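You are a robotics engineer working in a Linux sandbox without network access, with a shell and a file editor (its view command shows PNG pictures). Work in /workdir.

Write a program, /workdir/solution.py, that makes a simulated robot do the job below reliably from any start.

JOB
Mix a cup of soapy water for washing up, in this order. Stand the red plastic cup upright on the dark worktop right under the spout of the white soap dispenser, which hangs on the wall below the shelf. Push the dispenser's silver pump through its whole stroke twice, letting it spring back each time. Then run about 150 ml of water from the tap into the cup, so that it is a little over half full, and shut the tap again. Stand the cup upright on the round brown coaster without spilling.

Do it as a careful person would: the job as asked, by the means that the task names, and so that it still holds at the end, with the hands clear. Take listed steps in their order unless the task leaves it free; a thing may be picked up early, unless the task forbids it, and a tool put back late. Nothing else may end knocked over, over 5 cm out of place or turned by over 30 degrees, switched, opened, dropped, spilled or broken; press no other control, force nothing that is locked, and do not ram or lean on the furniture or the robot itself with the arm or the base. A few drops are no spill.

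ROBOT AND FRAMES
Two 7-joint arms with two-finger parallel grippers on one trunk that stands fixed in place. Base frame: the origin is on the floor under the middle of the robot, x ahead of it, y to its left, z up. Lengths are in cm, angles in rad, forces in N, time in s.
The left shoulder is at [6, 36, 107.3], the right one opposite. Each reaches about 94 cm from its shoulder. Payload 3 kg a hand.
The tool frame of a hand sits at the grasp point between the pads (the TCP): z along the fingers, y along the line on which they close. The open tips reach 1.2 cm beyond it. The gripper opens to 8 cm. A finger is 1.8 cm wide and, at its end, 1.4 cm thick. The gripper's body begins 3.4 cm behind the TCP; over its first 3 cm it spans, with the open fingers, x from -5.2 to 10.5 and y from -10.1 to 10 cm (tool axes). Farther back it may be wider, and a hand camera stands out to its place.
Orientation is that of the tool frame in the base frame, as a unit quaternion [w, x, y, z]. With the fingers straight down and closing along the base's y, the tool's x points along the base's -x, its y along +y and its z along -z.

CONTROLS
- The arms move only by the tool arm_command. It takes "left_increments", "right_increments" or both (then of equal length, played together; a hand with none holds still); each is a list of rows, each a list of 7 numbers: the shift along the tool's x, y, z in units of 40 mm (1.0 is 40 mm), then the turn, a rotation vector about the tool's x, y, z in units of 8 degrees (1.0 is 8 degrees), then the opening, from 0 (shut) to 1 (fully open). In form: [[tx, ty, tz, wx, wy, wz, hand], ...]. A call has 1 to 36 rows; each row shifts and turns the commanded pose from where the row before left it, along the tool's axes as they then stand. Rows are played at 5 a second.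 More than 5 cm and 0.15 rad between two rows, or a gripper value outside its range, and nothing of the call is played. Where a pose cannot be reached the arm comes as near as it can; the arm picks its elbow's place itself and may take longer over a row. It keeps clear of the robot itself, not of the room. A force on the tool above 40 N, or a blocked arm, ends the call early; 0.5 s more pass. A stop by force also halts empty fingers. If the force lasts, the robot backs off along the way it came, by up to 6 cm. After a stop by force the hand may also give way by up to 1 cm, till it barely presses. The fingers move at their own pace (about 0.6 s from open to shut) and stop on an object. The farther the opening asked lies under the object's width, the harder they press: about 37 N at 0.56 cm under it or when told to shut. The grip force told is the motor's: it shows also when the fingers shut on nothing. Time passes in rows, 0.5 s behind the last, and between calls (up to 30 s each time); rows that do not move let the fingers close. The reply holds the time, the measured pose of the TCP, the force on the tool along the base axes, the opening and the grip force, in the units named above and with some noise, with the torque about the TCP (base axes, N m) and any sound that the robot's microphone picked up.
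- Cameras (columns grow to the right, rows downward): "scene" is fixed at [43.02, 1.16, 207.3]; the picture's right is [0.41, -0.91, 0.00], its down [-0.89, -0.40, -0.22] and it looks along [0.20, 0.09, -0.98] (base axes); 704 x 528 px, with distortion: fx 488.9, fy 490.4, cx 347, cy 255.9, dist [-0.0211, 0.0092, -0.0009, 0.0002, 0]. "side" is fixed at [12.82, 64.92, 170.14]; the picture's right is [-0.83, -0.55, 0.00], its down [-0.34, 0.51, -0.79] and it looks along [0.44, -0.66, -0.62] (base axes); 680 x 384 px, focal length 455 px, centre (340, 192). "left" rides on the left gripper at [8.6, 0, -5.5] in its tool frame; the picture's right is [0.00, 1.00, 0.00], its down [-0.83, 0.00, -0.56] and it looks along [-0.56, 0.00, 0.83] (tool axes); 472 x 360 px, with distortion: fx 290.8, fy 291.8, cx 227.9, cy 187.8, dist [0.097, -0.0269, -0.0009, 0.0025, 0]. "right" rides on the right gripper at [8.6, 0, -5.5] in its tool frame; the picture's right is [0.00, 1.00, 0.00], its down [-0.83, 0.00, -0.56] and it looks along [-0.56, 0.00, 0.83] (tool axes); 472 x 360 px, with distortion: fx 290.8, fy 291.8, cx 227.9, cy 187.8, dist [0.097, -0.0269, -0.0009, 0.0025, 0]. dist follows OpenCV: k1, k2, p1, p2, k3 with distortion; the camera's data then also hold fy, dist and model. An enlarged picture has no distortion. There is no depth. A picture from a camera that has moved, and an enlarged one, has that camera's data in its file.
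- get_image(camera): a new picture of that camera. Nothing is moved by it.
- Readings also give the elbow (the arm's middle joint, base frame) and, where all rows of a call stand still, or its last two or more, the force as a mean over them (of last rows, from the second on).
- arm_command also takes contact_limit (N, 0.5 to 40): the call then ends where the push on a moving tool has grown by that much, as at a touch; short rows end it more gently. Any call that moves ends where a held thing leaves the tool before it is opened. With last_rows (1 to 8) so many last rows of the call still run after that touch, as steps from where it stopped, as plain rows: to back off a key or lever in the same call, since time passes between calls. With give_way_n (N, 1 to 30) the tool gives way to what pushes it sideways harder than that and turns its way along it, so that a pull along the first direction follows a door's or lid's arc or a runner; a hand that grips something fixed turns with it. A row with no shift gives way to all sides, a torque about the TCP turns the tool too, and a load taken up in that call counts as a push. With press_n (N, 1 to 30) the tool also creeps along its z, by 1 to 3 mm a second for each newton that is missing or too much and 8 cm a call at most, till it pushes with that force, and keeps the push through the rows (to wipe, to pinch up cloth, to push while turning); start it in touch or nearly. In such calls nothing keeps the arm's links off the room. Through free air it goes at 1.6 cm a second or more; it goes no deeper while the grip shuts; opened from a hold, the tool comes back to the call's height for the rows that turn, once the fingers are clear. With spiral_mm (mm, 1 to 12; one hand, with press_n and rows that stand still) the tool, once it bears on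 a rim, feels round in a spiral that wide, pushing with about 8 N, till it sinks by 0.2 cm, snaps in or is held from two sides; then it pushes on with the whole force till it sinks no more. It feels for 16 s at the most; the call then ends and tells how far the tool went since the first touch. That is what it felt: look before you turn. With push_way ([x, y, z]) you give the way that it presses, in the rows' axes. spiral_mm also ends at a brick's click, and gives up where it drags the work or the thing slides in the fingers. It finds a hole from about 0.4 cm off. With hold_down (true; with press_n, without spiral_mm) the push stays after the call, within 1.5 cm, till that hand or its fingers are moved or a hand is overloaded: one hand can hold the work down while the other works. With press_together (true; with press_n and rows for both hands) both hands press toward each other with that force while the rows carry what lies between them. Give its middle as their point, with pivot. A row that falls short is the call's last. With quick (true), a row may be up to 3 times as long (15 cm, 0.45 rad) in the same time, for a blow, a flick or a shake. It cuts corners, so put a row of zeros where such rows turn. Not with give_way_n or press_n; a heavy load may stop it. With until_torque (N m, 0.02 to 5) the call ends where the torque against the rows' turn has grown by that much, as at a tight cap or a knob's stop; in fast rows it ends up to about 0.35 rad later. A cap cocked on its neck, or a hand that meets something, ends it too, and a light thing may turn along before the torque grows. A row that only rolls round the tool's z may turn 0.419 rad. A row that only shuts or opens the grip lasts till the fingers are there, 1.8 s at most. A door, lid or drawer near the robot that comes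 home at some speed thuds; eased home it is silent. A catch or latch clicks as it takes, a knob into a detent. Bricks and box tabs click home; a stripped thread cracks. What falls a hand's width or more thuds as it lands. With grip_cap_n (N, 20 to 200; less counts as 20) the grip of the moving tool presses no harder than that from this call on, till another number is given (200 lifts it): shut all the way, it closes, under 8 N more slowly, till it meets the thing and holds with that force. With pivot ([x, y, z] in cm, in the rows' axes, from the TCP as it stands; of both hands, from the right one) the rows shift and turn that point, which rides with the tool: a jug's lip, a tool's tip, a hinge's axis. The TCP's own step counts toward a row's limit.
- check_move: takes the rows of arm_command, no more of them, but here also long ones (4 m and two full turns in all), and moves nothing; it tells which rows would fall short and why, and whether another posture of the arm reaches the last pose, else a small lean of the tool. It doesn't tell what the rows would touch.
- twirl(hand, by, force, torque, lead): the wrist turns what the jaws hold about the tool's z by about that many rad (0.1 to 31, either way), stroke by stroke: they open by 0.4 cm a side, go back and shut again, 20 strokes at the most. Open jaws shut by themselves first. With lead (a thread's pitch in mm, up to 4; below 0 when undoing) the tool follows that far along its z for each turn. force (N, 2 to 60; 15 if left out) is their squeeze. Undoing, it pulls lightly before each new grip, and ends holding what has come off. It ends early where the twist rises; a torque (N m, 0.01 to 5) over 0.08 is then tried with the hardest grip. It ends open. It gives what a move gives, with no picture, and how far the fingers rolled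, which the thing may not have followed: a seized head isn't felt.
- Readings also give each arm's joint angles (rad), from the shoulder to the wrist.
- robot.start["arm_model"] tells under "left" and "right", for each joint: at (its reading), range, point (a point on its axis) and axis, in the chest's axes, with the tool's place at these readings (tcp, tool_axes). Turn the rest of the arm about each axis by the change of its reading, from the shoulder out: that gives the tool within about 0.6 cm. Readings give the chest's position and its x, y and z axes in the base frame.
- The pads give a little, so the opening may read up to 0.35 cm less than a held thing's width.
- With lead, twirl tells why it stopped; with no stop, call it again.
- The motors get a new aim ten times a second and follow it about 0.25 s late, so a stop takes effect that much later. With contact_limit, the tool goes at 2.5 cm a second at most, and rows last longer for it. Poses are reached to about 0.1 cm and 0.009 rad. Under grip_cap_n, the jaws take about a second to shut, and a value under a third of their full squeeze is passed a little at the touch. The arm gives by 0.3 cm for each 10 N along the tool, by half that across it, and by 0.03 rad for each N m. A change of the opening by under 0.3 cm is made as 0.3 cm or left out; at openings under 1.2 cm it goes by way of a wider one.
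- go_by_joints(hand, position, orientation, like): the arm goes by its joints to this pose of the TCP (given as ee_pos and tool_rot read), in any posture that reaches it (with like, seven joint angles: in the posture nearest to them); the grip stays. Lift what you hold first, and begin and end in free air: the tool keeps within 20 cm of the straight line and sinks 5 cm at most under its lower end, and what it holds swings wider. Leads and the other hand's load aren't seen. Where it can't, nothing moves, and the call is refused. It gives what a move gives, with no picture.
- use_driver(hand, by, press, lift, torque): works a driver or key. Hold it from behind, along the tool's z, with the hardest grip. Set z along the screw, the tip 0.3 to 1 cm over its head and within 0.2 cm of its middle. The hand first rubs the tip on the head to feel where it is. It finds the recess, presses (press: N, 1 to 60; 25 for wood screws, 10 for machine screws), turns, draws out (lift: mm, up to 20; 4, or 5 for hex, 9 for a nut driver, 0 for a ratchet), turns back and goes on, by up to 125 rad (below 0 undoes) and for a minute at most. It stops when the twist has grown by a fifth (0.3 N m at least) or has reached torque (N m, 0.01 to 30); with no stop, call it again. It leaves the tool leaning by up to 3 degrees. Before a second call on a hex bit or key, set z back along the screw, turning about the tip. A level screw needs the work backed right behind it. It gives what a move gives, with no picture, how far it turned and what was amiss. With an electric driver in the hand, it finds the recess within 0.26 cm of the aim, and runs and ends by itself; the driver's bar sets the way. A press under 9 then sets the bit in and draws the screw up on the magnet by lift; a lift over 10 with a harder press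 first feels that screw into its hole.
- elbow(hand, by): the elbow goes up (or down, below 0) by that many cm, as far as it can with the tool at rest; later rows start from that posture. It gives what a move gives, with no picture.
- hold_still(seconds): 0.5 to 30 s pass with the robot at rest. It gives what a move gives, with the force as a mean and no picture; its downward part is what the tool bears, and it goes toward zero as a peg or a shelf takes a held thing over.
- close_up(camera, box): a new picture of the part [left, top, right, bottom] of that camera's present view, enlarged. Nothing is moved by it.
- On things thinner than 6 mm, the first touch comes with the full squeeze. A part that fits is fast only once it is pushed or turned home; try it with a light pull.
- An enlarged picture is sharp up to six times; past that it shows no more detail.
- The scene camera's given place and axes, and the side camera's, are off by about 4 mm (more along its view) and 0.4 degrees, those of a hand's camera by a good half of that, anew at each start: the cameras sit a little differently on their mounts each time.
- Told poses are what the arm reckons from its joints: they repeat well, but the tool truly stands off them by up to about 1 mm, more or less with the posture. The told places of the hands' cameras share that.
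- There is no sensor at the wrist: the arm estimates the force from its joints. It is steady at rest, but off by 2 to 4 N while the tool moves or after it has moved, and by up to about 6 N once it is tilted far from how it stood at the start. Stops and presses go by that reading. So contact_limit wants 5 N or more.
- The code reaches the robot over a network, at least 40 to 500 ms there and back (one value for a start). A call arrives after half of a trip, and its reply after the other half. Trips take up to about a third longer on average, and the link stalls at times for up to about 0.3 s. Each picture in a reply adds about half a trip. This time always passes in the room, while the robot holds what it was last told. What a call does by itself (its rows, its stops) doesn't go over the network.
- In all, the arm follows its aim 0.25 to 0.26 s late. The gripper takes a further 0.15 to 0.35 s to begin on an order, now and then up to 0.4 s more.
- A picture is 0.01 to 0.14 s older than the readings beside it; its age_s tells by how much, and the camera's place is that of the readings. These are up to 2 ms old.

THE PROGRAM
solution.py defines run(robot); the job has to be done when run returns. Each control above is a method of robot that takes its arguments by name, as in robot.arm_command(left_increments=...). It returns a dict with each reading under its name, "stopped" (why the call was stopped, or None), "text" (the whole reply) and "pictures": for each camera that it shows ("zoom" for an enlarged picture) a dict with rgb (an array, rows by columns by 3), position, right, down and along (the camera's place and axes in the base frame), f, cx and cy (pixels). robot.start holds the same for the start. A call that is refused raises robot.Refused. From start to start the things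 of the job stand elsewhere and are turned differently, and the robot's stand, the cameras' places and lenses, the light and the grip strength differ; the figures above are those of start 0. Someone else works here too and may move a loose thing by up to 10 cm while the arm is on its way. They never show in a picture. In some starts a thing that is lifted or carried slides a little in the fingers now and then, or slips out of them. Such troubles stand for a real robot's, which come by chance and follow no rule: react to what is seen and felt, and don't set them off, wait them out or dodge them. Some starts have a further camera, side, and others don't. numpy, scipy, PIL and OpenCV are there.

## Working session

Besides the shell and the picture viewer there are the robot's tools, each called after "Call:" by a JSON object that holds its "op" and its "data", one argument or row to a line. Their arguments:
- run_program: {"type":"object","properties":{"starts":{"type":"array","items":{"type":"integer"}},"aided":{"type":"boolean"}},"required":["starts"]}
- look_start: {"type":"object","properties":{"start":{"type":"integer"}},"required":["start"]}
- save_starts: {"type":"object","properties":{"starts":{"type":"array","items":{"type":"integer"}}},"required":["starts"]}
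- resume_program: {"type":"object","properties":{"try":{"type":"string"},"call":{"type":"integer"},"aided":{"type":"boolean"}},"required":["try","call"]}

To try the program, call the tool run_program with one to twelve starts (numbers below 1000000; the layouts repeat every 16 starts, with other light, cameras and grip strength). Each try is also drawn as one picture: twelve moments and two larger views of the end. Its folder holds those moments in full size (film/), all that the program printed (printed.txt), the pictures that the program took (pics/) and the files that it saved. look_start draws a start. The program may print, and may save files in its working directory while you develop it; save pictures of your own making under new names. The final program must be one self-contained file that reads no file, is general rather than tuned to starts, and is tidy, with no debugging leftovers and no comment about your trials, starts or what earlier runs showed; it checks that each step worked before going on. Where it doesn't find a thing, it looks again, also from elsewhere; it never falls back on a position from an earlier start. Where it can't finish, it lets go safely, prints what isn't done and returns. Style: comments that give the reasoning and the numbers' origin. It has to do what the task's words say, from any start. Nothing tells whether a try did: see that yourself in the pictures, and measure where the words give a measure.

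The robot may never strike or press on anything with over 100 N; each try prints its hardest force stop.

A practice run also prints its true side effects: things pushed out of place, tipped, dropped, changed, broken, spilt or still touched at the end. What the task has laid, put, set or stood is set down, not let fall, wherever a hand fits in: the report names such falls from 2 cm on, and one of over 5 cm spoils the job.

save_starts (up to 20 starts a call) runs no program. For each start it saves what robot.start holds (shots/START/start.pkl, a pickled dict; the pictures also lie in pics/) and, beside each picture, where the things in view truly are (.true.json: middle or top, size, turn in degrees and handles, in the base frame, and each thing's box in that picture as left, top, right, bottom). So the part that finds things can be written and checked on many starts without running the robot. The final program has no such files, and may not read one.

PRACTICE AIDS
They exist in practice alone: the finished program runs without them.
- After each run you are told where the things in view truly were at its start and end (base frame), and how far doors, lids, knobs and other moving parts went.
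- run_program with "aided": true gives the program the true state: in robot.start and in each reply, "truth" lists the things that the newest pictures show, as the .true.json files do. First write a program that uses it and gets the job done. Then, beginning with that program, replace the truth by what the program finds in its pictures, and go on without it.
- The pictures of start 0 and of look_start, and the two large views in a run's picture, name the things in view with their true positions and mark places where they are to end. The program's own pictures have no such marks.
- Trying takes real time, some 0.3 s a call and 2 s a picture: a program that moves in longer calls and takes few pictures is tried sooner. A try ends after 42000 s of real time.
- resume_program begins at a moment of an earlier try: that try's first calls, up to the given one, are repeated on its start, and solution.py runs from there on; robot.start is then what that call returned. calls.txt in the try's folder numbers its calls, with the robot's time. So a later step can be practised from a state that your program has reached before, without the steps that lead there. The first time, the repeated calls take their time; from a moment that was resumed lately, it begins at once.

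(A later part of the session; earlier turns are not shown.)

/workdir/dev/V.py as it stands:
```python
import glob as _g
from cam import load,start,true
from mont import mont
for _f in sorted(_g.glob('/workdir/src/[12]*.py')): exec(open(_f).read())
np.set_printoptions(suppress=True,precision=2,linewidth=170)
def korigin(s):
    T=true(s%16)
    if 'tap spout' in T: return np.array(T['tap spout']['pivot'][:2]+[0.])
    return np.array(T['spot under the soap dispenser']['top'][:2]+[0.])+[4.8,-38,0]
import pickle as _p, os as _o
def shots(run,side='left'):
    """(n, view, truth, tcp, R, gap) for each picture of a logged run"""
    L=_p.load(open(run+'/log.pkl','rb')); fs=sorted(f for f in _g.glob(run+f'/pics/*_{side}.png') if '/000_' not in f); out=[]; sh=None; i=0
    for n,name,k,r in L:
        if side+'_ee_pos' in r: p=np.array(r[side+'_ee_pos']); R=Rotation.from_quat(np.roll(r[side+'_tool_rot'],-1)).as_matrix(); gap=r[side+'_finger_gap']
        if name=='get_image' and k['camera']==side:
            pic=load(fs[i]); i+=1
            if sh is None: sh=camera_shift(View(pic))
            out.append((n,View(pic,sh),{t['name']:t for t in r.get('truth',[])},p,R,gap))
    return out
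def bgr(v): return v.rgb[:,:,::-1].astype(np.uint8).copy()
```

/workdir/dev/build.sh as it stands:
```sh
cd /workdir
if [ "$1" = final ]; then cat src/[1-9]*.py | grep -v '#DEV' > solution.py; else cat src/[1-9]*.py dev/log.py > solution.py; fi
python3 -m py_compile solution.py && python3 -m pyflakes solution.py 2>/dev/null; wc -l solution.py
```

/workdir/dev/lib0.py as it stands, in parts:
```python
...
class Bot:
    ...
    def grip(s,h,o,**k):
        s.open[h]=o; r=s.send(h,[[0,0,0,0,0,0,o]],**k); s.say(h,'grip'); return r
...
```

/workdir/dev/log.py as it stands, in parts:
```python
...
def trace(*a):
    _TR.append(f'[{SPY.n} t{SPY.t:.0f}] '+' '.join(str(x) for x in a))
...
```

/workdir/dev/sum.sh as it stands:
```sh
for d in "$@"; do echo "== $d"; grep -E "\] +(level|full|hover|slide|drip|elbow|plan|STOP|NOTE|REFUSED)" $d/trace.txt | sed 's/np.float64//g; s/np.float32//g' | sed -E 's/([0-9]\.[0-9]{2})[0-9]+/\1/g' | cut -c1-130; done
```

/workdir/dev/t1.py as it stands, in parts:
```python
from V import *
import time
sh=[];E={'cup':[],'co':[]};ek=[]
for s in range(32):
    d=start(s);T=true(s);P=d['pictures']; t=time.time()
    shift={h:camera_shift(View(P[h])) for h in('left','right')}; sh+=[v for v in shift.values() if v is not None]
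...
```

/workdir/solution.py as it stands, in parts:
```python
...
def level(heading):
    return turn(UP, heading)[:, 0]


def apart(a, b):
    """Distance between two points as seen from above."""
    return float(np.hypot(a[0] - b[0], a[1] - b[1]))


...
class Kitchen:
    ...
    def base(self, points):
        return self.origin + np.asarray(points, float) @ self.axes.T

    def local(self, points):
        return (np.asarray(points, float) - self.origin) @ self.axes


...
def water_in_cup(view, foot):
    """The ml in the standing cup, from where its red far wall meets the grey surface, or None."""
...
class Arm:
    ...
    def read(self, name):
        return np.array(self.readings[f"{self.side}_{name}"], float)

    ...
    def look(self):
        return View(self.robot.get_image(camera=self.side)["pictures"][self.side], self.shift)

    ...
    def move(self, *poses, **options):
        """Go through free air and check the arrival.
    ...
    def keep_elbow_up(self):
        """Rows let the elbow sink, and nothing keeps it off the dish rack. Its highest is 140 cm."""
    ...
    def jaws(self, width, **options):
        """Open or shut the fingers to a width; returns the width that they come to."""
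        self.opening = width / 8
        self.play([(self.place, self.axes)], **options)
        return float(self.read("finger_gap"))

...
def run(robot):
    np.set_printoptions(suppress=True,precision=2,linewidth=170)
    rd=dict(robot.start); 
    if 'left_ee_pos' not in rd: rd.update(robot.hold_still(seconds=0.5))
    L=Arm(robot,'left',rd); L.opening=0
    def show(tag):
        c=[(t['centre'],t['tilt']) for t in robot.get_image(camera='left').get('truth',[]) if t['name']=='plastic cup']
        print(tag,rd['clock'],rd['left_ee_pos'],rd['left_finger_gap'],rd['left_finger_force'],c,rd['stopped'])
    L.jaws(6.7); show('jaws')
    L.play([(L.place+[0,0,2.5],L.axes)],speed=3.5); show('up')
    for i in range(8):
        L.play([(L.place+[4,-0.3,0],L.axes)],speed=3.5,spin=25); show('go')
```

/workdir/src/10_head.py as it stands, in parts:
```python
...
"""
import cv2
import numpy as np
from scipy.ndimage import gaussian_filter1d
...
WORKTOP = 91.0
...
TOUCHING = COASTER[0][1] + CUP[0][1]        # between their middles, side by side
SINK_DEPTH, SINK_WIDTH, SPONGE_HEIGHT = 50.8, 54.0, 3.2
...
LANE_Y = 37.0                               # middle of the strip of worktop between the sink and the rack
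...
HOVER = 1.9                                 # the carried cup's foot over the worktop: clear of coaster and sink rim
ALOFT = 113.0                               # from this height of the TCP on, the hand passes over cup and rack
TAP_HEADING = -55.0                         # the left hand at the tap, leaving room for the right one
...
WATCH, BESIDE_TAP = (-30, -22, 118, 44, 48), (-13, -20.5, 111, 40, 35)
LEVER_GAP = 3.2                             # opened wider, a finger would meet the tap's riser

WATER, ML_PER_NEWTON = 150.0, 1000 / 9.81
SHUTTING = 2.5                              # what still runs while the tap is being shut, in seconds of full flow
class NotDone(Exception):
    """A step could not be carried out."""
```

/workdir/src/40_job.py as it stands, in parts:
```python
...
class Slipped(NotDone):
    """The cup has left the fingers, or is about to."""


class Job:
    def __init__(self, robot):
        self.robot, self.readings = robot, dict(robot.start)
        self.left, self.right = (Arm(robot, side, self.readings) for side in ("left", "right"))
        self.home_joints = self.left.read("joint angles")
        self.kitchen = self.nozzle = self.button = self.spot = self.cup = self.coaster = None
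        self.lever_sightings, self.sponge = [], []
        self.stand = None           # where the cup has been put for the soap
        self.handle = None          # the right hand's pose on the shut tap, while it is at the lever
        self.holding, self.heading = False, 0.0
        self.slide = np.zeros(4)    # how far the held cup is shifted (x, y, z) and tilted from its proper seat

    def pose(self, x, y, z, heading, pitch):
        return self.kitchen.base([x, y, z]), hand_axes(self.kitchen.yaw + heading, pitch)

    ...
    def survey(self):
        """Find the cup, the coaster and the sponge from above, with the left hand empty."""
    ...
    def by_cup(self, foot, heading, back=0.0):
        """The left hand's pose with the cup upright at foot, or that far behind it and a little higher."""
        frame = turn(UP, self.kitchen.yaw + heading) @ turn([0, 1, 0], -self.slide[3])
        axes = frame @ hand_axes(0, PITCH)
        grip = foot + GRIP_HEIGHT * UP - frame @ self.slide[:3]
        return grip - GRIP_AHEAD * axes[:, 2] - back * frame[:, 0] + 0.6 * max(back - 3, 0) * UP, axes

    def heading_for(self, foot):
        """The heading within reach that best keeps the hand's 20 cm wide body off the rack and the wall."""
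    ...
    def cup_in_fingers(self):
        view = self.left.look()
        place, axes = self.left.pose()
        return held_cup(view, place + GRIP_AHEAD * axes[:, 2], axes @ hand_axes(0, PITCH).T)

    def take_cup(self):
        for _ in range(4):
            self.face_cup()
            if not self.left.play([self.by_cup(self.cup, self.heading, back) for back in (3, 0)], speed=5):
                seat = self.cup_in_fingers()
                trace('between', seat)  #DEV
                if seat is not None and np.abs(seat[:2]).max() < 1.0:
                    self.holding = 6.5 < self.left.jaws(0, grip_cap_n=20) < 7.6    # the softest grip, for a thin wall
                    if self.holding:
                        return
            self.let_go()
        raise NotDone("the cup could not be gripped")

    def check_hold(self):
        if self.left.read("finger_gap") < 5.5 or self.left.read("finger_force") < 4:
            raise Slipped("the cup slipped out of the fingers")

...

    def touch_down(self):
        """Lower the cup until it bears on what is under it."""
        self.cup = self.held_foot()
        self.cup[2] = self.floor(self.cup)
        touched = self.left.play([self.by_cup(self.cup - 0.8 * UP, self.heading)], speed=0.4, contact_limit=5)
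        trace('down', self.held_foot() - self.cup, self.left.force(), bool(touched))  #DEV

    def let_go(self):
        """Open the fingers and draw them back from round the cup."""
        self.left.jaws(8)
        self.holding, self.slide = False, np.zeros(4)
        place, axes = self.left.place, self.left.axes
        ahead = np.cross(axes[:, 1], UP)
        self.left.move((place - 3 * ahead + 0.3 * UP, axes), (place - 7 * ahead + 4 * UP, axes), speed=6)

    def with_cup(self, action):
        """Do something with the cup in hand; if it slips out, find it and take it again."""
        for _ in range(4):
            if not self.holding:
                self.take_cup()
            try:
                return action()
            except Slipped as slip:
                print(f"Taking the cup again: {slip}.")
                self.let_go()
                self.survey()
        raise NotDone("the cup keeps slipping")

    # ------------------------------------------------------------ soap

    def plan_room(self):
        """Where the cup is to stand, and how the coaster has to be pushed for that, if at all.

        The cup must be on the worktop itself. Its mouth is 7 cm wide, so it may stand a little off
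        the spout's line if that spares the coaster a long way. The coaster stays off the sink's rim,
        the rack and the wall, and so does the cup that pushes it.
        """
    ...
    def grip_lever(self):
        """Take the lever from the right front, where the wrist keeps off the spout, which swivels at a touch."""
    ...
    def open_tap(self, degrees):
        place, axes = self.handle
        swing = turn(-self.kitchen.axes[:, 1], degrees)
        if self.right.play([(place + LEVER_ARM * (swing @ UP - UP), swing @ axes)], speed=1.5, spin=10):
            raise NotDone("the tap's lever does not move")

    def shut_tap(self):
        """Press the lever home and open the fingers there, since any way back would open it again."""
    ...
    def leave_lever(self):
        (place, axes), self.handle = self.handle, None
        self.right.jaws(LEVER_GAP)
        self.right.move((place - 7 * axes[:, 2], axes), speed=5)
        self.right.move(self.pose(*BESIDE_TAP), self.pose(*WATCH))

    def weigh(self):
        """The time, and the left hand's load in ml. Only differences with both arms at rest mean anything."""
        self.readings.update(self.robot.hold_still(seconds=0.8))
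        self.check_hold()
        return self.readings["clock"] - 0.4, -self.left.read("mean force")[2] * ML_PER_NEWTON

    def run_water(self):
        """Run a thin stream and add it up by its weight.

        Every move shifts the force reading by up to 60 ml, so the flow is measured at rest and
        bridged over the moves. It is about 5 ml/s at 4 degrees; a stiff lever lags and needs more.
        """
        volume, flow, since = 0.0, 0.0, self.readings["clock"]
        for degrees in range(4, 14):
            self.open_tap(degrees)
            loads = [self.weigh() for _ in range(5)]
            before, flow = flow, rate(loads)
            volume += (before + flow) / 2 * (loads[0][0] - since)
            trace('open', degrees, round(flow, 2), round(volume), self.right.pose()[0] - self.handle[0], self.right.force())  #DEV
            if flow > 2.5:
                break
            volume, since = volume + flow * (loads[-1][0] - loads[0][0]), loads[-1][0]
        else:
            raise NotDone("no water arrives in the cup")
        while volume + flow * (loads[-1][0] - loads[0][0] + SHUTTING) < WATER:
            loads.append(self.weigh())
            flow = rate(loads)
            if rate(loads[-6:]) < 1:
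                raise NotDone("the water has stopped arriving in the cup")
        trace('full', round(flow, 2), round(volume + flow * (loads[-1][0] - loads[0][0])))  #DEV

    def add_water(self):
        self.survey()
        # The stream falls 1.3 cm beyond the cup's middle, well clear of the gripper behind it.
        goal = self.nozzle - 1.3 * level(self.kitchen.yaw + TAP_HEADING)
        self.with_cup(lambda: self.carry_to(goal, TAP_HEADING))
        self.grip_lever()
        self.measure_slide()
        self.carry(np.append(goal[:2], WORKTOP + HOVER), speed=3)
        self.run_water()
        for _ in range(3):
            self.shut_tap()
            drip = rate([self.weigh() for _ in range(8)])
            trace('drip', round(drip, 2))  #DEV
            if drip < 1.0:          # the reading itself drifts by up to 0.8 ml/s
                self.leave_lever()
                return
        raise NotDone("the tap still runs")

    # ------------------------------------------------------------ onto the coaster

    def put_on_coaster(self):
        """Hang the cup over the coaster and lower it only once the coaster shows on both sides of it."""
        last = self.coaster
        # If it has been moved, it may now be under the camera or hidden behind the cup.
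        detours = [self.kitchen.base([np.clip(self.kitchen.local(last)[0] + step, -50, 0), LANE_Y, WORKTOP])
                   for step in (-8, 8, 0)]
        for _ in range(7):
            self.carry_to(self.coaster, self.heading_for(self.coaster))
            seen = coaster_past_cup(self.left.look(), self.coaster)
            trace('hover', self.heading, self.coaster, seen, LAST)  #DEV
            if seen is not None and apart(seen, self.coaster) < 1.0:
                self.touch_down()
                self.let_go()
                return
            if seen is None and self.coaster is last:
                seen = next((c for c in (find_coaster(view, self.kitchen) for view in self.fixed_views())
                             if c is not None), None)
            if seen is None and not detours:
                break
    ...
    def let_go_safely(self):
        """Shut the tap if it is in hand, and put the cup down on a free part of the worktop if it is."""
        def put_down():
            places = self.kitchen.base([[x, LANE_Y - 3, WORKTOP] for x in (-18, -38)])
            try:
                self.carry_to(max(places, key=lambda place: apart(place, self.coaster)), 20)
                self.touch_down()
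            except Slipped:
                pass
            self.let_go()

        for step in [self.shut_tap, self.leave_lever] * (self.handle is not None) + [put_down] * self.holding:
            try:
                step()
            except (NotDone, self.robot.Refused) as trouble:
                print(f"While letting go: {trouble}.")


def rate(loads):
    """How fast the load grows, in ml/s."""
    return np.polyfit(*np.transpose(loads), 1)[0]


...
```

Call:
{"op": "resume_program", "data": {
  "try": "011_start4",
  "call": 33,
  "aided": true
}}

```text
start 4: the program ran to its end; ended at 64 s after 20 calls; force stops 0; side effects: beaker is still touched; picture: runs/015_start4/film.png
truly, at the start (base frame, cm): plastic cup middle [40.7, 27.6, 96.0], turned 3.0 degrees; spot under the soap dispenser top [73.0, 26.0, 91.0], turned -90.0 degrees; dish soap pump middle [74.4, 26.0, 121.9], slid to -0.0 (shut 0.0, open 1.1); coaster middle [52.6, 19.0, 91.5], turned -5.0 degrees; tumbler middle [72.6, 24.0, 161.6], turned -90.0 degrees; tumbler middle [72.6, 33.0, 161.6], turned -90.0 degrees; tumbler middle [72.6, 15.0, 161.6], turned -90.0 degrees; tap spout middle [70.0, -12.0, 118.2], turned to 0.0 degrees (shut 0.0, open 60.0)
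truly, at the end (base frame, cm): plastic cup middle [72.4, 24.6, 98.8], turned 4.0 degrees; spot under the soap dispenser top [73.0, 26.0, 91.0], turned -90.0 degrees; dish soap pump middle [74.4, 26.0, 121.9], slid to -0.0 (shut 0.0, open 1.1); coaster middle [52.6, 19.0, 91.5], turned -5.0 degrees; plug middle [77.2, 7.0, 92.6], turned -90.0 degrees; tap spout middle [70.0, -12.0, 118.2], turned to 0.0 degrees (shut 0.0, open 60.0); sponge middle [44.0, 38.0, 92.6]; dish rack middle [65.0, 60.0, 97.3], turned -90.0 degrees; tap lever middle [77.8, -18.0, 98.2], turned to 0.0 degrees (shut 0.0, open 40.0)
truly, parts that move: dish soap pump slides from 0 (shut) to 11 (open) mm: -0 at the start, -0 to -0 on the way, -0 at the end; tap spout turns from 0 (shut) to 60 (open) degrees: 0 at the start, 0 to 0 on the way, 0 at the end; tap lever turns from 0 (shut) to 40 (open) degrees: 0 at the start, 0 to 0 on the way, 0 at the end
jaws 41.2 [40.24, 27.19, 101.59] 7.14 20.5 [([40.7, 27.5, 97.9], 0)] None
up 43.2 [40.21, 27.19, 104.12] 7.14 20.0 [([40.7, 27.5, 100.4], 0)] None
go 45.7 [44.25, 26.8, 104.18] 7.16 0.9 [([44.4, 26.9, 98.8], 5)] None
go 48.1 [48.24, 26.47, 104.16] 7.14 18.5 [([48.4, 26.6, 98.8], 5)] None
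go 50.6 [52.25, 26.15, 104.17] 7.14 18.3 [([52.4, 26.2, 98.8], 5)] None
go 53.1 [56.2, 25.79, 104.13] 7.14 17.9 [([56.3, 25.9, 98.8], 5)] None
go 55.6 [60.25, 25.49, 104.13] 7.14 18.2 [([60.4, 25.6, 98.8], 5)] None
go 58.1 [64.27, 25.18, 104.12] 7.14 18.5 [([64.4, 25.2, 98.8], 5)] None
go 60.6 [68.22, 24.88, 104.12] 7.14 18.3 [([68.4, 24.9, 98.8], 5)] None
go 63.1 [72.25, 24.55, 104.11] 7.14 18.0 [([72.4, 24.6, 98.8], 5)] None
```

```bash
cd /workdir && sed -i 's/\[4,-0.3,0\]/[-4,-0.3,0]/' solution.py
```

```text
(no output)
```

Call:
{"op": "resume_program", "data": {
  "try": "012_start40",
  "call": 116,
  "aided": true
}}

```text
start 40: the program ran to its end; ended at 217 s after 20 calls; force stops 0; side effects: beaker is still touched; picture: runs/016_start40/film.png
truly, at the start (base frame, cm): plastic cup middle [35.1, 11.3, 96.0], turned -23.0 degrees; spot under the soap dispenser top [73.0, 16.0, 91.0], turned -90.0 degrees; dish soap pump middle [74.4, 16.0, 121.9], slid to -0.0 (shut 0.0, open 1.1); coaster middle [78.1, 17.3, 91.3], turned 13.0 degrees; tap spout middle [70.0, -22.0, 118.2], turned to 0.0 degrees (shut 0.0, open 60.0); tumbler middle [72.6, 14.0, 161.6], turned -90.0 degrees; tumbler middle [72.6, 5.0, 161.6], turned -90.0 degrees; sponge middle [46.3, 28.0, 92.6]
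truly, at the end (base frame, cm): plastic cup middle [40.1, 12.9, 100.1], turned -19.0 degrees; spot under the soap dispenser top [73.0, 16.0, 91.0], turned -90.0 degrees; dish soap pump middle [74.4, 16.0, 121.9], slid to -0.0 (shut 0.0, open 1.1); coaster middle [79.0, 20.3, 91.3], turned 12.0 degrees; sponge middle [46.3, 28.0, 92.6]; tap spout middle [70.0, -22.0, 118.2], turned to 0.0 degrees (shut 0.0, open 60.0); tap lever middle [77.8, -28.0, 98.2], turned to 0.0 degrees (shut 0.0, open 40.0); plug middle [77.2, -3.0, 92.6], turned -90.0 degrees; bottle brush middle [38.3, 54.0, 94.2], turned -90.0 degrees
truly, parts that move: dish soap pump slides from 0 (shut) to 11 (open) mm: -0 at the start, -0 to 11 on the way, -0 at the end; tap spout turns from 0 (shut) to 60 (open) degrees: 0 at the start, 0 to 0 on the way, 0 at the end; tap lever turns from 0 (shut) to 40 (open) degrees: 0 at the start, 0 to 0 on the way, 0 at the end
jaws 192.7 [71.9, 15.59, 101.52] 7.1 20.0 [([72.4, 15.6, 97.9], 0)] None
up 194.9 [71.89, 15.55, 104.04] 7.1 20.4 [([72.4, 15.6, 100.4], 0)] None
go 198.2 [67.93, 15.2, 104.06] 7.2 19.6 [([68.1, 15.2, 99.8], 5)] None
go 200.8 [63.94, 14.9, 104.12] 7.2 19.7 [([64.0, 14.8, 99.9], 5)] None
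go 203.4 [59.92, 14.53, 104.16] 7.2 19.9 [([60.0, 14.5, 99.9], 5)] None
go 205.9 [55.95, 14.22, 104.2] 7.2 20.2 [([56.0, 14.2, 100.0], 5)] None
go 208.6 [51.94, 13.85, 104.21] 7.2 19.8 [([52.1, 13.9, 100.0], 5)] None
go 211.2 [47.9, 13.54, 104.3] 7.2 19.6 [([48.1, 13.5, 100.1], 5)] None
go 213.8 [43.91, 13.14, 104.37] 7.2 19.8 [([44.0, 13.2, 100.2], 5)] None
go 216.4 [39.96, 12.86, 104.34] 7.2 19.9 [([40.1, 12.9, 100.1], 5)] None
```

```bash
cd /workdir && cat dev/loads.py; cat dev/flow.py; for s in 32 43 42; do grep -E "\] (open|full|drip|level)" runs/012_start$s/trace.txt | cut -c1-110; done
```

```text
import sys,pickle,numpy as np
np.set_printoptions(suppress=True,precision=1,linewidth=200)
for run in sys.argv[1:]:
    L=pickle.load(open(run+'/log.pkl','rb')); S=[]; print(run)
    for n,name,k,r in L:
        if name=='hold_still': S.append((r['clock'],-r['left_mean force'][2]*102))
        elif S:
            S=np.array(S); S-=S[0]; f=np.polyfit(*S.T,1); print('  T %.0f f %.2f'%(S[-1,0],f[0]),(S[:,1]-np.polyval(f,S[:,0])).round().astype(int)); S=[]
import sys,pickle,numpy as np
np.set_printoptions(suppress=True,precision=1,linewidth=200)
for run in sys.argv[1:]:
    L=pickle.load(open(run+'/log.pkl','rb')); out=[]; t0=None; prev=None
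    for n,name,k,r in L:
        for t in r.get('truth',[]):
            if t['name']=='tap lever' and 'clock' in r:
                if t['now']>0.15 and t0 is None: t0=prev; x0=px
                prev=r['clock']; px=r['right_ee_pos'][0]
                if t0 and (name!='hold_still' or t['now']!=out[-1][1] or L[n][1]!='hold_still') and t['now']>0.3: out.append((round(r['clock']-t0,1),t['now'],round((x0-px)/8.6*57.3,1)))
    print(run,*out)
[126 t169] open 4 4.66 5 [-0.64 -0.02 -0.06] [-3.6  3.8 -2.6]
[140 t189] full 5.35 140
[157 t218] drip 0.15
[177 t248] level 130.86784135043393 (np.float32(0.07249155), np.float64(5.3999999999999995), np.float64(10.099
[133 t172] open 4 5.73 6 [-0.59  0.01 -0.07] [-0.8  3.4  0.6]
[148 t193] full 5.2 140
[165 t219] drip 0.42
[185 t247] level 133.77858309092147 (np.float32(0.0684645), np.float64(5.449999999999999), np.float64(10.04999
[142 t230] open 4 4.46 6 [-0.6  -0.02 -0.05] [1.3 5.9 2.9]
[157 t254] full 4.4 140
[174 t286] drip 0.07
[195 t322] level 165.2387263178048 (np.float32(0.07468292), np.float64(6.499999999999999), np.float64(10.04999
```

```bash
cd /workdir && python3 dev/loads.py runs/012_start{32,43,42,35} runs/011_start11; python3 dev/flow.py runs/012_start{32,43,42,35} runs/011_start11; cat dev/level.py
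```

```text
runs/012_start32
  T 25 f 5.36 [ 5  3  1  3  0 -3 -3 -4 -3 -3 -3  1 -1 -1  1  1  2  3  2]
  T 10 f 0.15 [ 1 -1 -2  0  2  1  0 -1]
runs/012_start43
  T 26 f 5.20 [-2  0 -1  2  1  1 -1 -1 -2  0 -1  1  1  3  1  2  1  0  1 -5]
  T 10 f 0.42 [ 1 -1 -2  1  3 -1 -2  1]
runs/012_start42
  T 30 f 4.41 [ 1  1  0 -1  2  1  0 -1  0 -1 -1 -3 -2  0 -1  0 -1  0  1  4]
  T 11 f 0.07 [ 0  1  0  0 -1  0  0  0]
runs/012_start35
  T 31 f 4.42 [ 0  0 -1 -1 -1  0  1  0  1  2  2  1  0 -1 -1 -1 -1  0  1  0  0  1 -1]
  T 10 f 0.09 [ 2  0 -1 -1 -1 -1  1  1]
runs/011_start11
  T 48 f 2.94 [ 1 -3 -4 -2  0  0 -1  1  0  1  2  2 -2  0 -1  0  2  3  2  3  3  2  2  1 -2 -3 -5 -3 -2  0  0 -2 -1  0  5]
  T 10 f 0.78 [ 0 -1  1  1  1  0 -1 -1]
runs/012_start32 (1.0, 3.8, 4.1) (2.4, 3.9, 4.1) (8.0, 4.0, 4.3) (15.0, 4.1, 4.3) (26.2, 4.2, 4.4) (27.6, 4.2, 4.3) (28.8, 2.0, 2.0) (29.7, 1.4, 1.4) (31.9, 1.1, 1.1) (34.1, 0.8, 0.8)
runs/012_start43 (1.0, 3.7, 3.7) (2.4, 3.8, 3.8) (3.7, 3.9, 3.9) (6.4, 4.0, 3.9) (11.9, 4.1, 4.1) (20.0, 4.2, 4.1) (28.2, 4.2, 4.2) (29.3, 1.9, 1.9) (30.1, 1.8, 1.9) (30.9, 1.3, 1.3) (33.0, 0.7, 0.5)
runs/012_start42 (1.4, 3.7, 3.7) (3.0, 3.8, 3.7) (4.6, 3.9, 3.8) (7.8, 4.0, 3.9) (11.0, 4.1, 4.0) (14.2, 4.2, 4.1) (19.1, 4.3, 4.2) (25.5, 4.4, 4.3) (33.5, 4.5, 4.4) (34.9, 2.5, 2.5) (35.9, 1.8, 1.6) (38.3, 1.2, 1.1) (40.8, 0.7, 0.5)
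runs/012_start35 (3.5, 3.8, 3.4) (4.9, 3.9, 3.5) (7.7, 4.0, 3.5) (13.3, 4.1, 3.7) (21.8, 4.2, 3.7) (35.9, 4.2, 3.7) (36.9, 2.3, 1.7) (37.7, 2.1, 1.4) (39.9, 1.6, 1.0) (42.1, 1.3, 0.7) (44.4, 0.8, 0.3)
runs/011_start11 (1.0, 2.9, 3.1) (2.5, 3.0, 3.1) (3.9, 3.1, 3.2) (6.7, 3.2, 3.3) (10.9, 3.3, 3.4) (16.5, 3.4, 3.5) (27.7, 3.5, 3.6) (50.3, 3.5, 3.7) (51.3, 2.0, 1.9) (52.1, 1.5, 1.5) (54.3, 1.2, 1.2) (56.5, 0.4, 0.3)
import sys; sys.path.insert(0,'/workdir/dev')
import V
from V import *
for run in sys.argv[1:]:
  K=Kitchen(korigin(int(run.split('start')[1])),0); print(run)
  for n,v,T,p,R,gap in shots(run)[-3:]:
    if p[2]<105: continue
    e=find_cup(v,K,91.6); c=np.array(T['plastic cup']['centre'])-[0,0,5] if T else e
    if c is None: continue
    print('  ',n,water_in_cup(v,c),np.array(V.LAST),None if e is None else (e-c,water_in_cup(v,e)))
```

```bash
cd /workdir && cp -r src src_v011 && python3 - <<'E'
import re
def sub(path, old, new):
    s=open(path).read(); assert s.count(old)==1,(path,old,s.count(old)); open(path,'w').write(s.replace(old,new))
H='src/10_head.py'; J='src/40_job.py'
sub(H,'''ALOFT = 113.0 ''','''SNUG = 6.7                                  # 0.4 cm under the cup's width: shut further, the jaws could flick it away
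CARRY = 3.5                                 # cm/s; at this pace a cup that slips lands upright, between the fingers
ALOFT = 113.0 ''')
sub(H,'''LEVER_GAP = 3.2 ''','''OVER_CUP = ((-26, -15, 123, 65, 80), (-22, -15, 126, 75, 86))          # and looking into the cup under the tap
LEVER_GAP = 3.2 ''')
sub(J,'''"""The cup has left the fingers, or is about to."""''','''"""The cup has left the fingers, or has slid so far that it needs a fresh grip."""''')
sub(J,'''self.holding, self.heading = False, 0.0''','''self.holding, self.secure, self.heading = False, False, 0.0''')
sub(J,'''                    self.holding = 6.5 < self.left.jaws(0, grip_cap_n=20) < 7.6    # the softest grip, for a thin wall
                    if self.holding:
                        return''','''                    self.left.jaws(SNUG, grip_cap_n=20)         # the softest grip, for a thin wall
                    self.holding = self.secure = self.gripping()
                    trace('grip', self.left.read("finger_gap"), self.left.read("finger_force"))  #DEV
                    if self.holding:
                        return''')
s=open(J).read()
a=s.index('    def check_hold(self):'); b=s.index('    def touch_down(self):')
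s=s[:a]+'''    def gripping(self):
        """Whether the fingers press on something. They may still be closing, so a no is read twice."""
        if self.left.read("finger_force") < 8:
            self.left.jaws(SNUG)
        return self.left.read("finger_force") >= 8

    def check_hold(self):
        if not self.gripping():
            raise Slipped("the cup slipped out of the fingers")

    def check_seat(self):
        if not self.secure:
            raise Slipped("the cup slid in the fingers")

    def measure_slide(self):
        """See how the cup sits in the fingers now, so that the next pose makes up for it.

        The pads reach 2.8 cm down from the rim and 0.9 cm past the cup's middle. Once a good part
        of that is used up, the grip would not stand another slide.
        """
        seat = self.cup_in_fingers()
        if seat is None or np.abs(seat[:3]).max() > 0.6 or abs(seat[3]) > 4.5: trace('slide', seat)  #DEV
        self.secure = seat is not None and seat[0] < 0.6 and seat[2] > -0.6 and abs(seat[3]) < 9
        if seat is not None:
            self.slide = seat * (np.abs(seat) > [0.2, 0.2, 0.3, 3])     # less than this is the fit's own error

    def held_foot(self):
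        return self.left.pose()[0] - self.by_cup(np.zeros(3), self.heading)[0]

    def carry(self, *feet, speed=CARRY):
        try:
            self.left.move(*[self.by_cup(foot, self.heading) for foot in feet], speed=speed, spin=20)
        except Stopped as stop:
            if "left the tool" in str(stop):
                raise Slipped("the cup came loose in the fingers") from stop
            raise
        self.check_hold()

    def carry_to(self, goal, heading, any_seat=False):
        """Carry the cup low, so that it cannot fall far, till it hangs over goal; look at it every 10 cm."""
        start = self.held_foot()
        route = [np.append(start[:2], self.heading), np.append(goal[:2], heading)]
        y = self.kitchen.local([start, goal])[:, 1]
        if y.min() < SINK_WIDTH / 2 - 8 < y.max():
            # To or from the tap: before the plug on the sink's rim, turning midway between rack and tap.
            bend = [np.append(self.kitchen.base([-24, aside, 0])[:2], turned) for aside, turned in ((32, 10), (14, -40))]
            route[1:1] = bend if y[0] > y[1] else bend[::-1]
        for a, b in zip(route, route[1:]):
            crosses = any(apart(point, edge) < 4.5 for edge in self.sponge for point in np.linspace(a, b, 30))
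            height = WORKTOP + (SPONGE_HEIGHT + 1.2 if crosses else HOVER)
            points = np.linspace(a, b, 2 + int(apart(a, b) / 10))
            for point in points if height > self.held_foot()[2] + 0.5 else points[1:]:
                if not any_seat:
                    self.check_seat()
                self.heading = point[2]
                self.carry(np.append(point[:2], height))
                self.left.keep_elbow_up()
                self.measure_slide()
        self.carry(np.append(goal[:2], WORKTOP + HOVER))

'''+s[b:]
a=s.index('    def with_cup(self, action):'); b=s.index('    # ------------------------------------------------------------ soap')
s=s[:a]+'''    def put_aside(self):
        """Stand the cup on the nearest free part of the worktop, if it is still in the fingers, and let go."""
        lane = self.kitchen.base([[x, LANE_Y + y, WORKTOP] for x in range(-44, -5, 2) for y in (-4, -2, 0, 2)])
        free = [place for place in lane if apart(place, self.coaster) > TOUCHING + 1.5
                and all(apart(place, edge) > 7 for edge in self.sponge)]        # room for the open fingers
        for _ in range(3):
            if self.gripping():
                try:
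                    self.heading = np.degrees(np.arctan2(*self.left.axes[1::-1, 2])) - self.kitchen.yaw
                    self.measure_slide()
                    nearest = min(free, key=lambda place: apart(place, self.held_foot()))
                    self.carry_to(nearest, self.heading_for(nearest), any_seat=True)
                    self.touch_down()
                    break
                except Slipped:
                    continue
        self.let_go()

    def with_cup(self, action):
        """Do something with the cup in hand; if it slips, put it down, find it and take it again."""
        for _ in range(6):
            if not self.holding:
                self.take_cup()
            try:
                return action()
            except Slipped as slip:
                print(f"Taking a fresh grip: {slip}.")
                self.put_aside()
                self.survey()
        raise NotDone("the cup keeps slipping")

'''+s[b:]
a=s.index('        trace(\'full\''); b=s.index('    # ------------------------------------------------------------ onto the coaster')
s=s[:a]+'''        trace('full', round(flow, 2), round(volume + flow * (loads[-1][0] - loads[0][0])))  #DEV
        return degrees, flow

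    def stop_water(self):
        for _ in range(3):
            self.shut_tap()
            drip = rate([self.weigh() for _ in range(8)])
            trace('drip', round(drip, 2))  #DEV
            if drip < 1.0:          # the reading itself drifts by up to 0.8 ml/s
                self.leave_lever()
                return
        raise NotDone("the tap still runs")

    def gauge(self):
        """The ml in the held cup as the right hand's camera sees them, or None."""
        for viewpoint in OVER_CUP:
            self.right.move(self.pose(*viewpoint))
            seen = water_in_cup(self.right.look(), self.held_foot())
            trace('gauge', seen, LAST)  #DEV
            if seen is not None:
                break
        self.right.move(self.pose(*WATCH))
        return seen

    def hold_under_tap(self):
        # The stream falls 1.3 cm beyond the cup's middle, well clear of the gripper behind it.
        self.carry_to(self.nozzle - 1.3 * level(self.kitchen.yaw + TAP_HEADING), TAP_HEADING)
        self.check_seat()

    def add_water(self):
        """Fill by weight, which is good to about 20 ml, then top up by the waterline if that falls short."""
        self.survey()
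        self.with_cup(self.hold_under_tap)
        self.grip_lever()
        degrees, flow = self.run_water(WATER - 5)
        self.stop_water()
        for _ in range(3):
            seen = self.gauge()
            if seen is None or not 10 < WATER - seen < 50:      # the shortest run of the tap gives about 15 ml
                return
            self.grip_lever()
            self.open_tap(degrees)
            time.sleep(max((WATER - seen) / flow - SHUTTING, 0))
            self.stop_water()

'''+s[b:]
a=s.index('        def put_down():'); b=s.index('        for step in [self.shut_tap')
s=s[:a]+s[b:].replace('[put_down]','[self.put_aside]')
s=s.replace('def run_water(self):','def run_water(self, amount):').replace('SHUTTING) < WATER:','SHUTTING) < amount:')
s=s.replace('"""Run a thin stream and add it up by its weight.\n','"""Run a thin stream and add it up by its weight. Gives the lever\'s angle and the flow.\n')
open(J,'w').write(s)
sub(H,'import cv2\n','import time\n\nimport cv2\n')
E
sed -i 's/(level|full/(level|gauge|full/' dev/sum.sh; sh dev/build.sh; grep -n "def add_water" -B2 -A18 solution.py | head -5
```

```text
1163 solution.py
1050-        self.check_seat()
1051-
1052:    def add_water(self):
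1053-        """Fill by weight, which is good to about 20 ml, then top up by the waterline if that falls short."""
1054-        self.survey()
```

Call:
{"op": "run_program", "data": {
  "starts": [40,32,43,36,4,19],
  "aided": true
}}

```text
start 40: the program ran to its end; ended at 372 s after 213 calls; force stops 0; side effects: none; picture: runs/017_start40/film.png
truly, at the start (base frame, cm): plastic cup middle [35.1, 11.3, 96.0], turned -23.0 degrees; spot under the soap dispenser top [73.0, 16.0, 91.0], turned -90.0 degrees; dish soap pump middle [74.4, 16.0, 121.9], slid to -0.0 (shut 0.0, open 1.1); coaster middle [78.1, 17.3, 91.3], turned 13.0 degrees; tap spout middle [70.0, -22.0, 118.2], turned to 0.0 degrees (shut 0.0, open 60.0); tumbler middle [72.6, 14.0, 161.6], turned -90.0 degrees; tumbler middle [72.6, 5.0, 161.6], turned -90.0 degrees; sponge middle [46.3, 28.0, 92.6]
truly, at the end (base frame, cm): plastic cup middle [78.5, 20.1, 96.6], turned -3.0 degrees; spot under the soap dispenser top [73.0, 16.0, 91.0], turned -90.0 degrees; dish soap pump middle [74.4, 16.0, 121.9], slid to -0.0 (shut 0.0, open 1.1); coaster middle [78.9, 20.3, 91.3], turned 12.0 degrees; tap spout middle [70.0, -22.0, 118.2], turned to -0.0 degrees (shut 0.0, open 60.0); tumbler middle [72.6, 14.0, 161.6], turned -90.0 degrees; tumbler middle [72.6, 5.0, 161.6], turned -90.0 degrees; tap lever middle [77.8, -28.0, 98.2], turned to 0.1 degrees (shut 0.0, open 40.0); sponge middle [46.3, 28.0, 92.6]
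truly, parts that move: dish soap pump slides from 0 (shut) to 11 (open) mm: -0 at the start, -0 to 11 on the way, -0 at the end; tap spout turns from 0 (shut) to 60 (open) degrees: 0 at the start, 0 to 0 on the way, -0 at the end; tap lever turns from 0 (shut) to 40 (open) degrees: 0 at the start, 0 to 4 on the way, 0.1 at the end
The cup of soapy water stands on the coaster.

start 32: the program ran to its end; ended at 296 s after 208 calls; force stops 1, the hardest at 40 N; side effects: none; picture: runs/017_start32/film.png
truly, at the start (base frame, cm): plastic cup middle [44.4, 17.7, 96.0], turned 91.0 degrees; spot under the soap dispenser top [78.0, 21.0, 91.0], turned -90.0 degrees; dish soap pump middle [79.4, 21.0, 121.9], slid to -0.0 (shut 0.0, open 1.1); coaster middle [62.9, 25.2, 91.3], turned 157.0 degrees; tap spout middle [75.0, -17.0, 118.2], turned to 0.0 degrees (shut 0.0, open 60.0); sponge middle [51.6, 33.0, 92.6]
truly, at the end (base frame, cm): plastic cup middle [62.8, 25.0, 96.6], turned 121.0 degrees; spot under the soap dispenser top [78.0, 21.0, 91.0], turned -90.0 degrees; dish soap pump middle [79.4, 21.0, 121.9], slid to -0.0 (shut 0.0, open 1.1); coaster middle [62.9, 25.2, 91.3], turned 157.0 degrees; tap spout middle [75.0, -17.0, 118.2], turned to 0.0 degrees (shut 0.0, open 60.0); tumbler middle [77.6, 10.0, 161.6], turned -90.0 degrees; tap lever middle [82.8, -23.0, 98.2], turned to 0.0 degrees (shut 0.0, open 40.0); sponge middle [51.6, 33.0, 92.6]; ice tub lid middle [57.0, -75.0, 94.3], turned -90.0 degrees
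truly, parts that move: dish soap pump slides from 0 (shut) to 11 (open) mm: -0 at the start, -0 to 11 on the way, -0 at the end; tap spout turns from 0 (shut) to 60 (open) degrees: 0 at the start, 0 to 0 on the way, 0 at the end; tap lever turns from 0 (shut) to 40 (open) degrees: 0 at the start, 0 to 3.6 on the way, 0 at the end
The cup of soapy water stands on the coaster.

start 43: the program ran to its end; ended at 284 s after 205 calls; force stops 1, the hardest at 40 N; side effects: none; picture: runs/017_start43/film.png
truly, at the start (base frame, cm): plastic cup middle [34.6, 14.5, 96.0], turned -113.0 degrees; spot under the soap dispenser top [73.0, 16.0, 91.0], turned -90.0 degrees; dish soap pump middle [74.4, 16.0, 121.9], slid to -0.0 (shut 0.0, open 1.1); coaster middle [53.0, 16.0, 91.3], turned -148.0 degrees; kitchen timer middle [70.6, 33.0, 158.7], turned -90.0 degrees; tumbler middle [72.6, 23.0, 161.6], turned -90.0 degrees; dial middle [70.6, 33.0, 161.8], turned to 0.0 degrees (shut 0.0, open 355.0); tumbler middle [72.6, 14.0, 161.6], turned -90.0 degrees; tumbler middle [72.6, 5.0, 161.6], turned -90.0 degrees; tap spout middle [70.0, -22.0, 118.2], turned to 0.0 degrees (shut 0.0, open 60.0)
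truly, at the end (base frame, cm): plastic cup middle [52.7, 15.6, 96.6], turned -113.0 degrees; spot under the soap dispenser top [73.0, 16.0, 91.0], turned -90.0 degrees; dish soap pump middle [74.4, 16.0, 121.9], slid to -0.0 (shut 0.0, open 1.1); coaster middle [53.0, 16.0, 91.3], turned -148.0 degrees; tap spout middle [70.0, -22.0, 118.2], turned to 0.0 degrees (shut 0.0, open 60.0); tumbler middle [72.6, 14.0, 161.6], turned -90.0 degrees; tumbler middle [72.6, 23.0, 161.6], turned -90.0 degrees; tumbler middle [72.6, 5.0, 161.6], turned -90.0 degrees; tap lever middle [77.8, -28.0, 98.2], turned to 0.0 degrees (shut 0.0, open 40.0); kitchen timer middle [70.6, 33.0, 158.7], turned -90.0 degrees; dial middle [70.6, 33.0, 161.8], turned to 0.0 degrees (shut 0.0, open 355.0); sponge middle [37.5, 28.0, 92.6]; ice tub lid middle [52.0, -80.0, 94.3], turned -90.0 degrees
truly, parts that move: dish soap pump slides from 0 (shut) to 11 (open) mm: -0 at the start, -0 to 11 on the way, -0 at the end; dial turns from 0 (shut) to 355 (open) degrees: 0 at the start, 0 to 0 on the way, 0 at the end; tap spout turns from 0 (shut) to 60 (open) degrees: 0 at the start, 0 to 0 on the way, 0 at the end; tap lever turns from 0 (shut) to 40 (open) degrees: 0 at the start, 0 to 4.7 on the way, 0 at the end
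The cup of soapy water stands on the coaster.

start 36: the program ran to its end; ended at 288 s after 202 calls; force stops 0; side effects: none; picture: runs/017_start36/film.png
truly, at the start (base frame, cm): plastic cup middle [40.7, 27.6, 96.0], turned 3.0 degrees; spot under the soap dispenser top [73.0, 26.0, 91.0], turned -90.0 degrees; dish soap pump middle [74.4, 26.0, 121.9], slid to -0.0 (shut 0.0, open 1.1); coaster middle [52.6, 19.0, 91.5], turned -5.0 degrees; tap spout middle [70.0, -12.0, 118.2], turned to 0.0 degrees (shut 0.0, open 60.0)
truly, at the end (base frame, cm): plastic cup middle [52.6, 19.3, 96.8], turned -16.0 degrees; spot under the soap dispenser top [73.0, 26.0, 91.0], turned -90.0 degrees; dish soap pump middle [74.4, 26.0, 121.9], slid to -0.0 (shut 0.0, open 1.1); coaster middle [52.6, 19.0, 91.5], turned -5.0 degrees; tap spout middle [70.0, -12.0, 118.2], turned to 0.0 degrees (shut 0.0, open 60.0); tap lever middle [77.8, -18.0, 98.2], turned to 0.0 degrees (shut 0.0, open 40.0); sponge middle [44.0, 38.0, 92.6]; ice tub lid middle [52.0, -70.0, 94.3], turned -90.0 degrees
truly, parts that move: dish soap pump slides from 0 (shut) to 11 (open) mm: -0 at the start, -0 to 11 on the way, -0 at the end; tap spout turns from 0 (shut) to 60 (open) degrees: 0 at the start, 0 to 0 on the way, 0 at the end; tap lever turns from 0 (shut) to 40 (open) degrees: 0 at the start, 0 to 4.2 on the way, 0 at the end
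The cup of soapy water stands on the coaster.

start 4: the program ran to its end; ended at 416 s after 259 calls; force stops 0; side effects: none; picture: runs/017_start4/film.png
truly, at the start (base frame, cm): plastic cup middle [40.7, 27.6, 96.0], turned 3.0 degrees; spot under the soap dispenser top [73.0, 26.0, 91.0], turned -90.0 degrees; dish soap pump middle [74.4, 26.0, 121.9], slid to -0.0 (shut 0.0, open 1.1); coaster middle [52.6, 19.0, 91.5], turned -5.0 degrees; tumbler middle [72.6, 24.0, 161.6], turned -90.0 degrees; tumbler middle [72.6, 33.0, 161.6], turned -90.0 degrees; tumbler middle [72.6, 15.0, 161.6], turned -90.0 degrees; tap spout middle [70.0, -12.0, 118.2], turned to 0.0 degrees (shut 0.0, open 60.0)
truly, at the end (base frame, cm): plastic cup middle [52.8, 19.2, 96.8], turned 13.0 degrees; spot under the soap dispenser top [73.0, 26.0, 91.0], turned -90.0 degrees; dish soap pump middle [74.4, 26.0, 121.9], slid to -0.0 (shut 0.0, open 1.1); coaster middle [52.6, 18.9, 91.5], turned -5.0 degrees; tap spout middle [70.0, -12.0, 118.2], turned to 0.0 degrees (shut 0.0, open 60.0); tumbler middle [72.6, 24.0, 161.6], turned -90.0 degrees; tumbler middle [72.6, 33.0, 161.6], turned -90.0 degrees; tumbler middle [72.6, 15.0, 161.6], turned -90.0 degrees; tap lever middle [77.8, -18.0, 98.2], turned to 0.0 degrees (shut 0.0, open 40.0); sponge middle [44.0, 38.0, 92.6]
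truly, parts that move: dish soap pump slides from 0 (shut) to 11 (open) mm: -0 at the start, -0 to 11 on the way, -0 at the end; tap spout turns from 0 (shut) to 60 (open) degrees: 0 at the start, 0 to 0 on the way, 0 at the end; tap lever turns from 0 (shut) to 40 (open) degrees: 0 at the start, 0 to 4.3 on the way, 0 at the end
Taking a fresh grip: the cup slid in the fingers.
Taking a fresh grip: the cup slid in the fingers.
The cup of soapy water stands on the coaster.

start 19: the program ran to its end; ended at 316 s after 206 calls; force stops 0; side effects: none; picture: runs/017_start19/film.png
truly, at the start (base frame, cm): plastic cup middle [46.1, 10.5, 96.0], turned 65.0 degrees; spot under the soap dispenser top [73.0, 16.0, 91.0], turned -90.0 degrees; dish soap pump middle [74.4, 16.0, 121.9], slid to -0.0 (shut 0.0, open 1.1); coaster middle [72.8, 11.0, 91.3], turned -132.0 degrees; tumbler middle [72.6, 14.0, 161.6], turned -90.0 degrees; tumbler middle [72.6, 5.0, 161.6], turned -90.0 degrees; tap spout middle [70.0, -22.0, 118.2], turned to 0.0 degrees (shut 0.0, open 60.0)
truly, at the end (base frame, cm): plastic cup middle [76.2, 10.5, 96.6], turned 64.0 degrees; spot under the soap dispenser top [73.0, 16.0, 91.0], turned -90.0 degrees; dish soap pump middle [74.4, 16.0, 121.9], slid to -0.0 (shut 0.0, open 1.1); coaster middle [76.5, 10.4, 91.3], turned -129.0 degrees; tap spout middle [70.0, -22.0, 118.2], turned to -0.0 degrees (shut 0.0, open 60.0); tumbler middle [72.6, 14.0, 161.6], turned -90.0 degrees; tumbler middle [72.6, 5.0, 161.6], turned -90.0 degrees; tap lever middle [77.8, -28.0, 98.2], turned to 0.0 degrees (shut 0.0, open 40.0); sponge middle [40.0, 31.2, 92.6]
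truly, parts that move: dish soap pump slides from 0 (shut) to 11 (open) mm: -0 at the start, -0 to 11 on the way, -0 at the end; tap spout turns from 0 (shut) to 60 (open) degrees: 0 at the start, 0 to 0 on the way, -0 at the end; tap lever turns from 0 (shut) to 40 (open) degrees: 0 at the start, 0 to 4.4 on the way, 0 at the end
The cup of soapy water stands on the coaster.
```

```bash
cd /workdir; sh dev/sum.sh runs/017_* | grep -v -E "plan|elbow"; grep -h "\] grip" runs/017_*/trace.txt | awk '{print $4,$5}' | tr '\n' ';'; echo; grep -B8 -A3 STOP runs/017_start32/trace.txt | cut -c1-120;  grep -B8 -A3 STOP runs/017_start43/trace.txt | cut -c1-120
```

```text
== runs/017_start19
[158 t237] full 4.57 137
[176 t267] drip 0.23
[181 t275] gauge 162.17 ((0.09), (6.54), (10.19), (3.55))
[199 t300] hover 10.0 [76.2 10.3 91. ] [76.6 10.3 91. ] 13.79
[206 t316] level 162.17 ((0.06), (6.39), (10.04), (0.80))
== runs/017_start32
[82 t121]   STOP stopped in row 3 (left hand): the force on the tool passed its limit at 40 N (the readings are from after the sto
[161 t223] full 3.44 139
[178 t252] drip -0.33
[184 t260] gauge 141.12 ((0.10), (5.59), (9.94), (3.48))
[201 t281] hover 40.0 [62.88 24.97 91.  ] [63.08 25.37 91.  ] 18.83
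[208 t296] level 144.08 ((0.07), (5.79), (10.04), (-1.09))
== runs/017_start36
[158 t221] full 4.48 136
[175 t250] drip -0.35
[181 t259] gauge 150.05 ((0.13), (6.09), (10.14), (3.32))
[195 t276] hover 10.0 [52.45 18.96 91.  ] [53.05 18.86 91.  ] 13.93
[202 t288] level 148.55 ((0.06), (5.94), (10.04), (-1.26))
== runs/017_start4
[33 t40] slide [-0.71 -0.08 -0.44  1.46]
[35 t45] slide [-1.47 -0.03  0.01  1.49]
[38 t50] slide [-1.17  0.03 -2.24 -0.04]
[39 t50] slide [-1.17  0.04 -2.24 -0.09]
[41 t53]   STOP stopped in row 3 (left hand): the held thing left the tool; the commanded pose is now the measured one
[67 t87] slide [-0.27 -0.01 -1.73  5.62]
[68 t87] slide [-0.28 -0.01 -1.73  5.53]
[71 t90] slide [-0.34  0.09 -1.74  5.41]
[73 t91] slide [-0.26  0.01 -1.75  5.32]
[215 t338] full 4.59 139
[232 t370] drip -0.73
[238 t380] gauge 154.56 ((0.14), (6.29), (10.19), (3.47))
[252 t400] hover 10.0 [52.43 19.04 91.  ] [53.33 18.84 91.  ] 10.25
[259 t416] level 148.55 ((0.05), (6.04), (10.09), (-1.17))
== runs/017_start40
[165 t282] full 4.41 136
[182 t314] drip -0.31
[188 t324] gauge 144.08 ((0.10), (5.69), (9.94), (3.53))
[206 t355] hover 30.0 [78.64 20.09 91.  ] [79.34 20.59 91.  ] 17.96
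[213 t372] level 144.08 ((0.07), (5.84), (10.09), (2.09))
== runs/017_start43
[62 t85]   STOP stopped in row 3 (left hand): the force on the tool passed its limit at 40 N (the readings are from after the stop
[160 t214] full 4.51 140
[178 t244] drip -0.26
[183 t253] gauge 172.97 ((0.09), (6.84), (10.14), (3.64))
[198 t271] hover 10.0 [52.7  15.74 91.  ] [52.9  16.14 91.  ] 12.21
[205 t284] level 172.97 ((0.06), (6.74), (10.04), (-1.56))
7.12 18.3;7.15 17.8;7.16 19.8;7.13 19.9;7.13 19.8;7.13 19.6;7.12 20.4;7.14 20.4;7.14 20.6;7.14 20.7;7.18 19.7;7.18 19.9;7.17 17.6;7.14 17.8;
[74 t106] watch [77.52 19.59 91.  ] [77.54 19.59 91.  ]
[75 t108]    home 1.25 0.66 [-8.2  0.  -0.9] None
[76 t108]    home 0.21 0.52 [-11.2  -0.4  -0.4] None
[77 t111]    home 0.1 0.41 [-11.1  -1.7  -1.8] None
[78 t113]    home 0.1 0.4 [-11.2  -1.5  -1.7] None
[79 t115]    home 0.1 0.24 [-12.6   0.   -1.1] None
[80 t117]    home 0.1 0.2 [-13.1   1.5  -1.1] None
[81 t119]    home 0.1 0.12 [-14.3   2.1  -1.1] None
[82 t121]   STOP stopped in row 3 (left hand): the force on the tool passed its limit at 40 N (the readings are from aft
[82 t121]    home 0.1 0.38 [-10.6   1.7   1.8] stopped in row 3 (left hand): the force on the tool passed its limit at 4
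[94 t134] survey [77.9 20.8 91. ] [62.88 24.97 91.  ] 21
[98 t139] face 10 [ 68.45  19.13 113.  ] [78.02 20.95 91.  ]
[54 t72]    home 1.17 0.76 [-8.7  0.8 -1. ] None
[55 t72]    home 0.31 0.55 [-12.1   0.5  -2. ] None
[56 t73]    home 0.1 0.48 [-12.9   0.7  -2.7] None
[57 t75]    home 0.1 0.41 [-15.1   1.2  -2.6] None
[58 t78]    home 0.1 0.32 [-16.5   1.3  -2.4] None
[59 t80]    home 0.1 0.22 [-18.    1.4  -2.5] None
[60 t82]    home 0.1 0.18 [-18.7   1.5  -2.4] None
[61 t84]    home 0.1 0.11 [-20.    1.6  -2.9] None
[62 t85]   STOP stopped in row 3 (left hand): the force on the tool passed its limit at 40 N (the readings are from afte
[62 t85]    home 0.1 0.39 [-16.    1.   -1.1] stopped in row 3 (left hand): the force on the tool passed its limit at 40
[72 t96] down at [72.69 15.89 91.  ] None
[77 t104] watch [72.87 15.29 91.  ] [72.93 15.34 91.  ]
```

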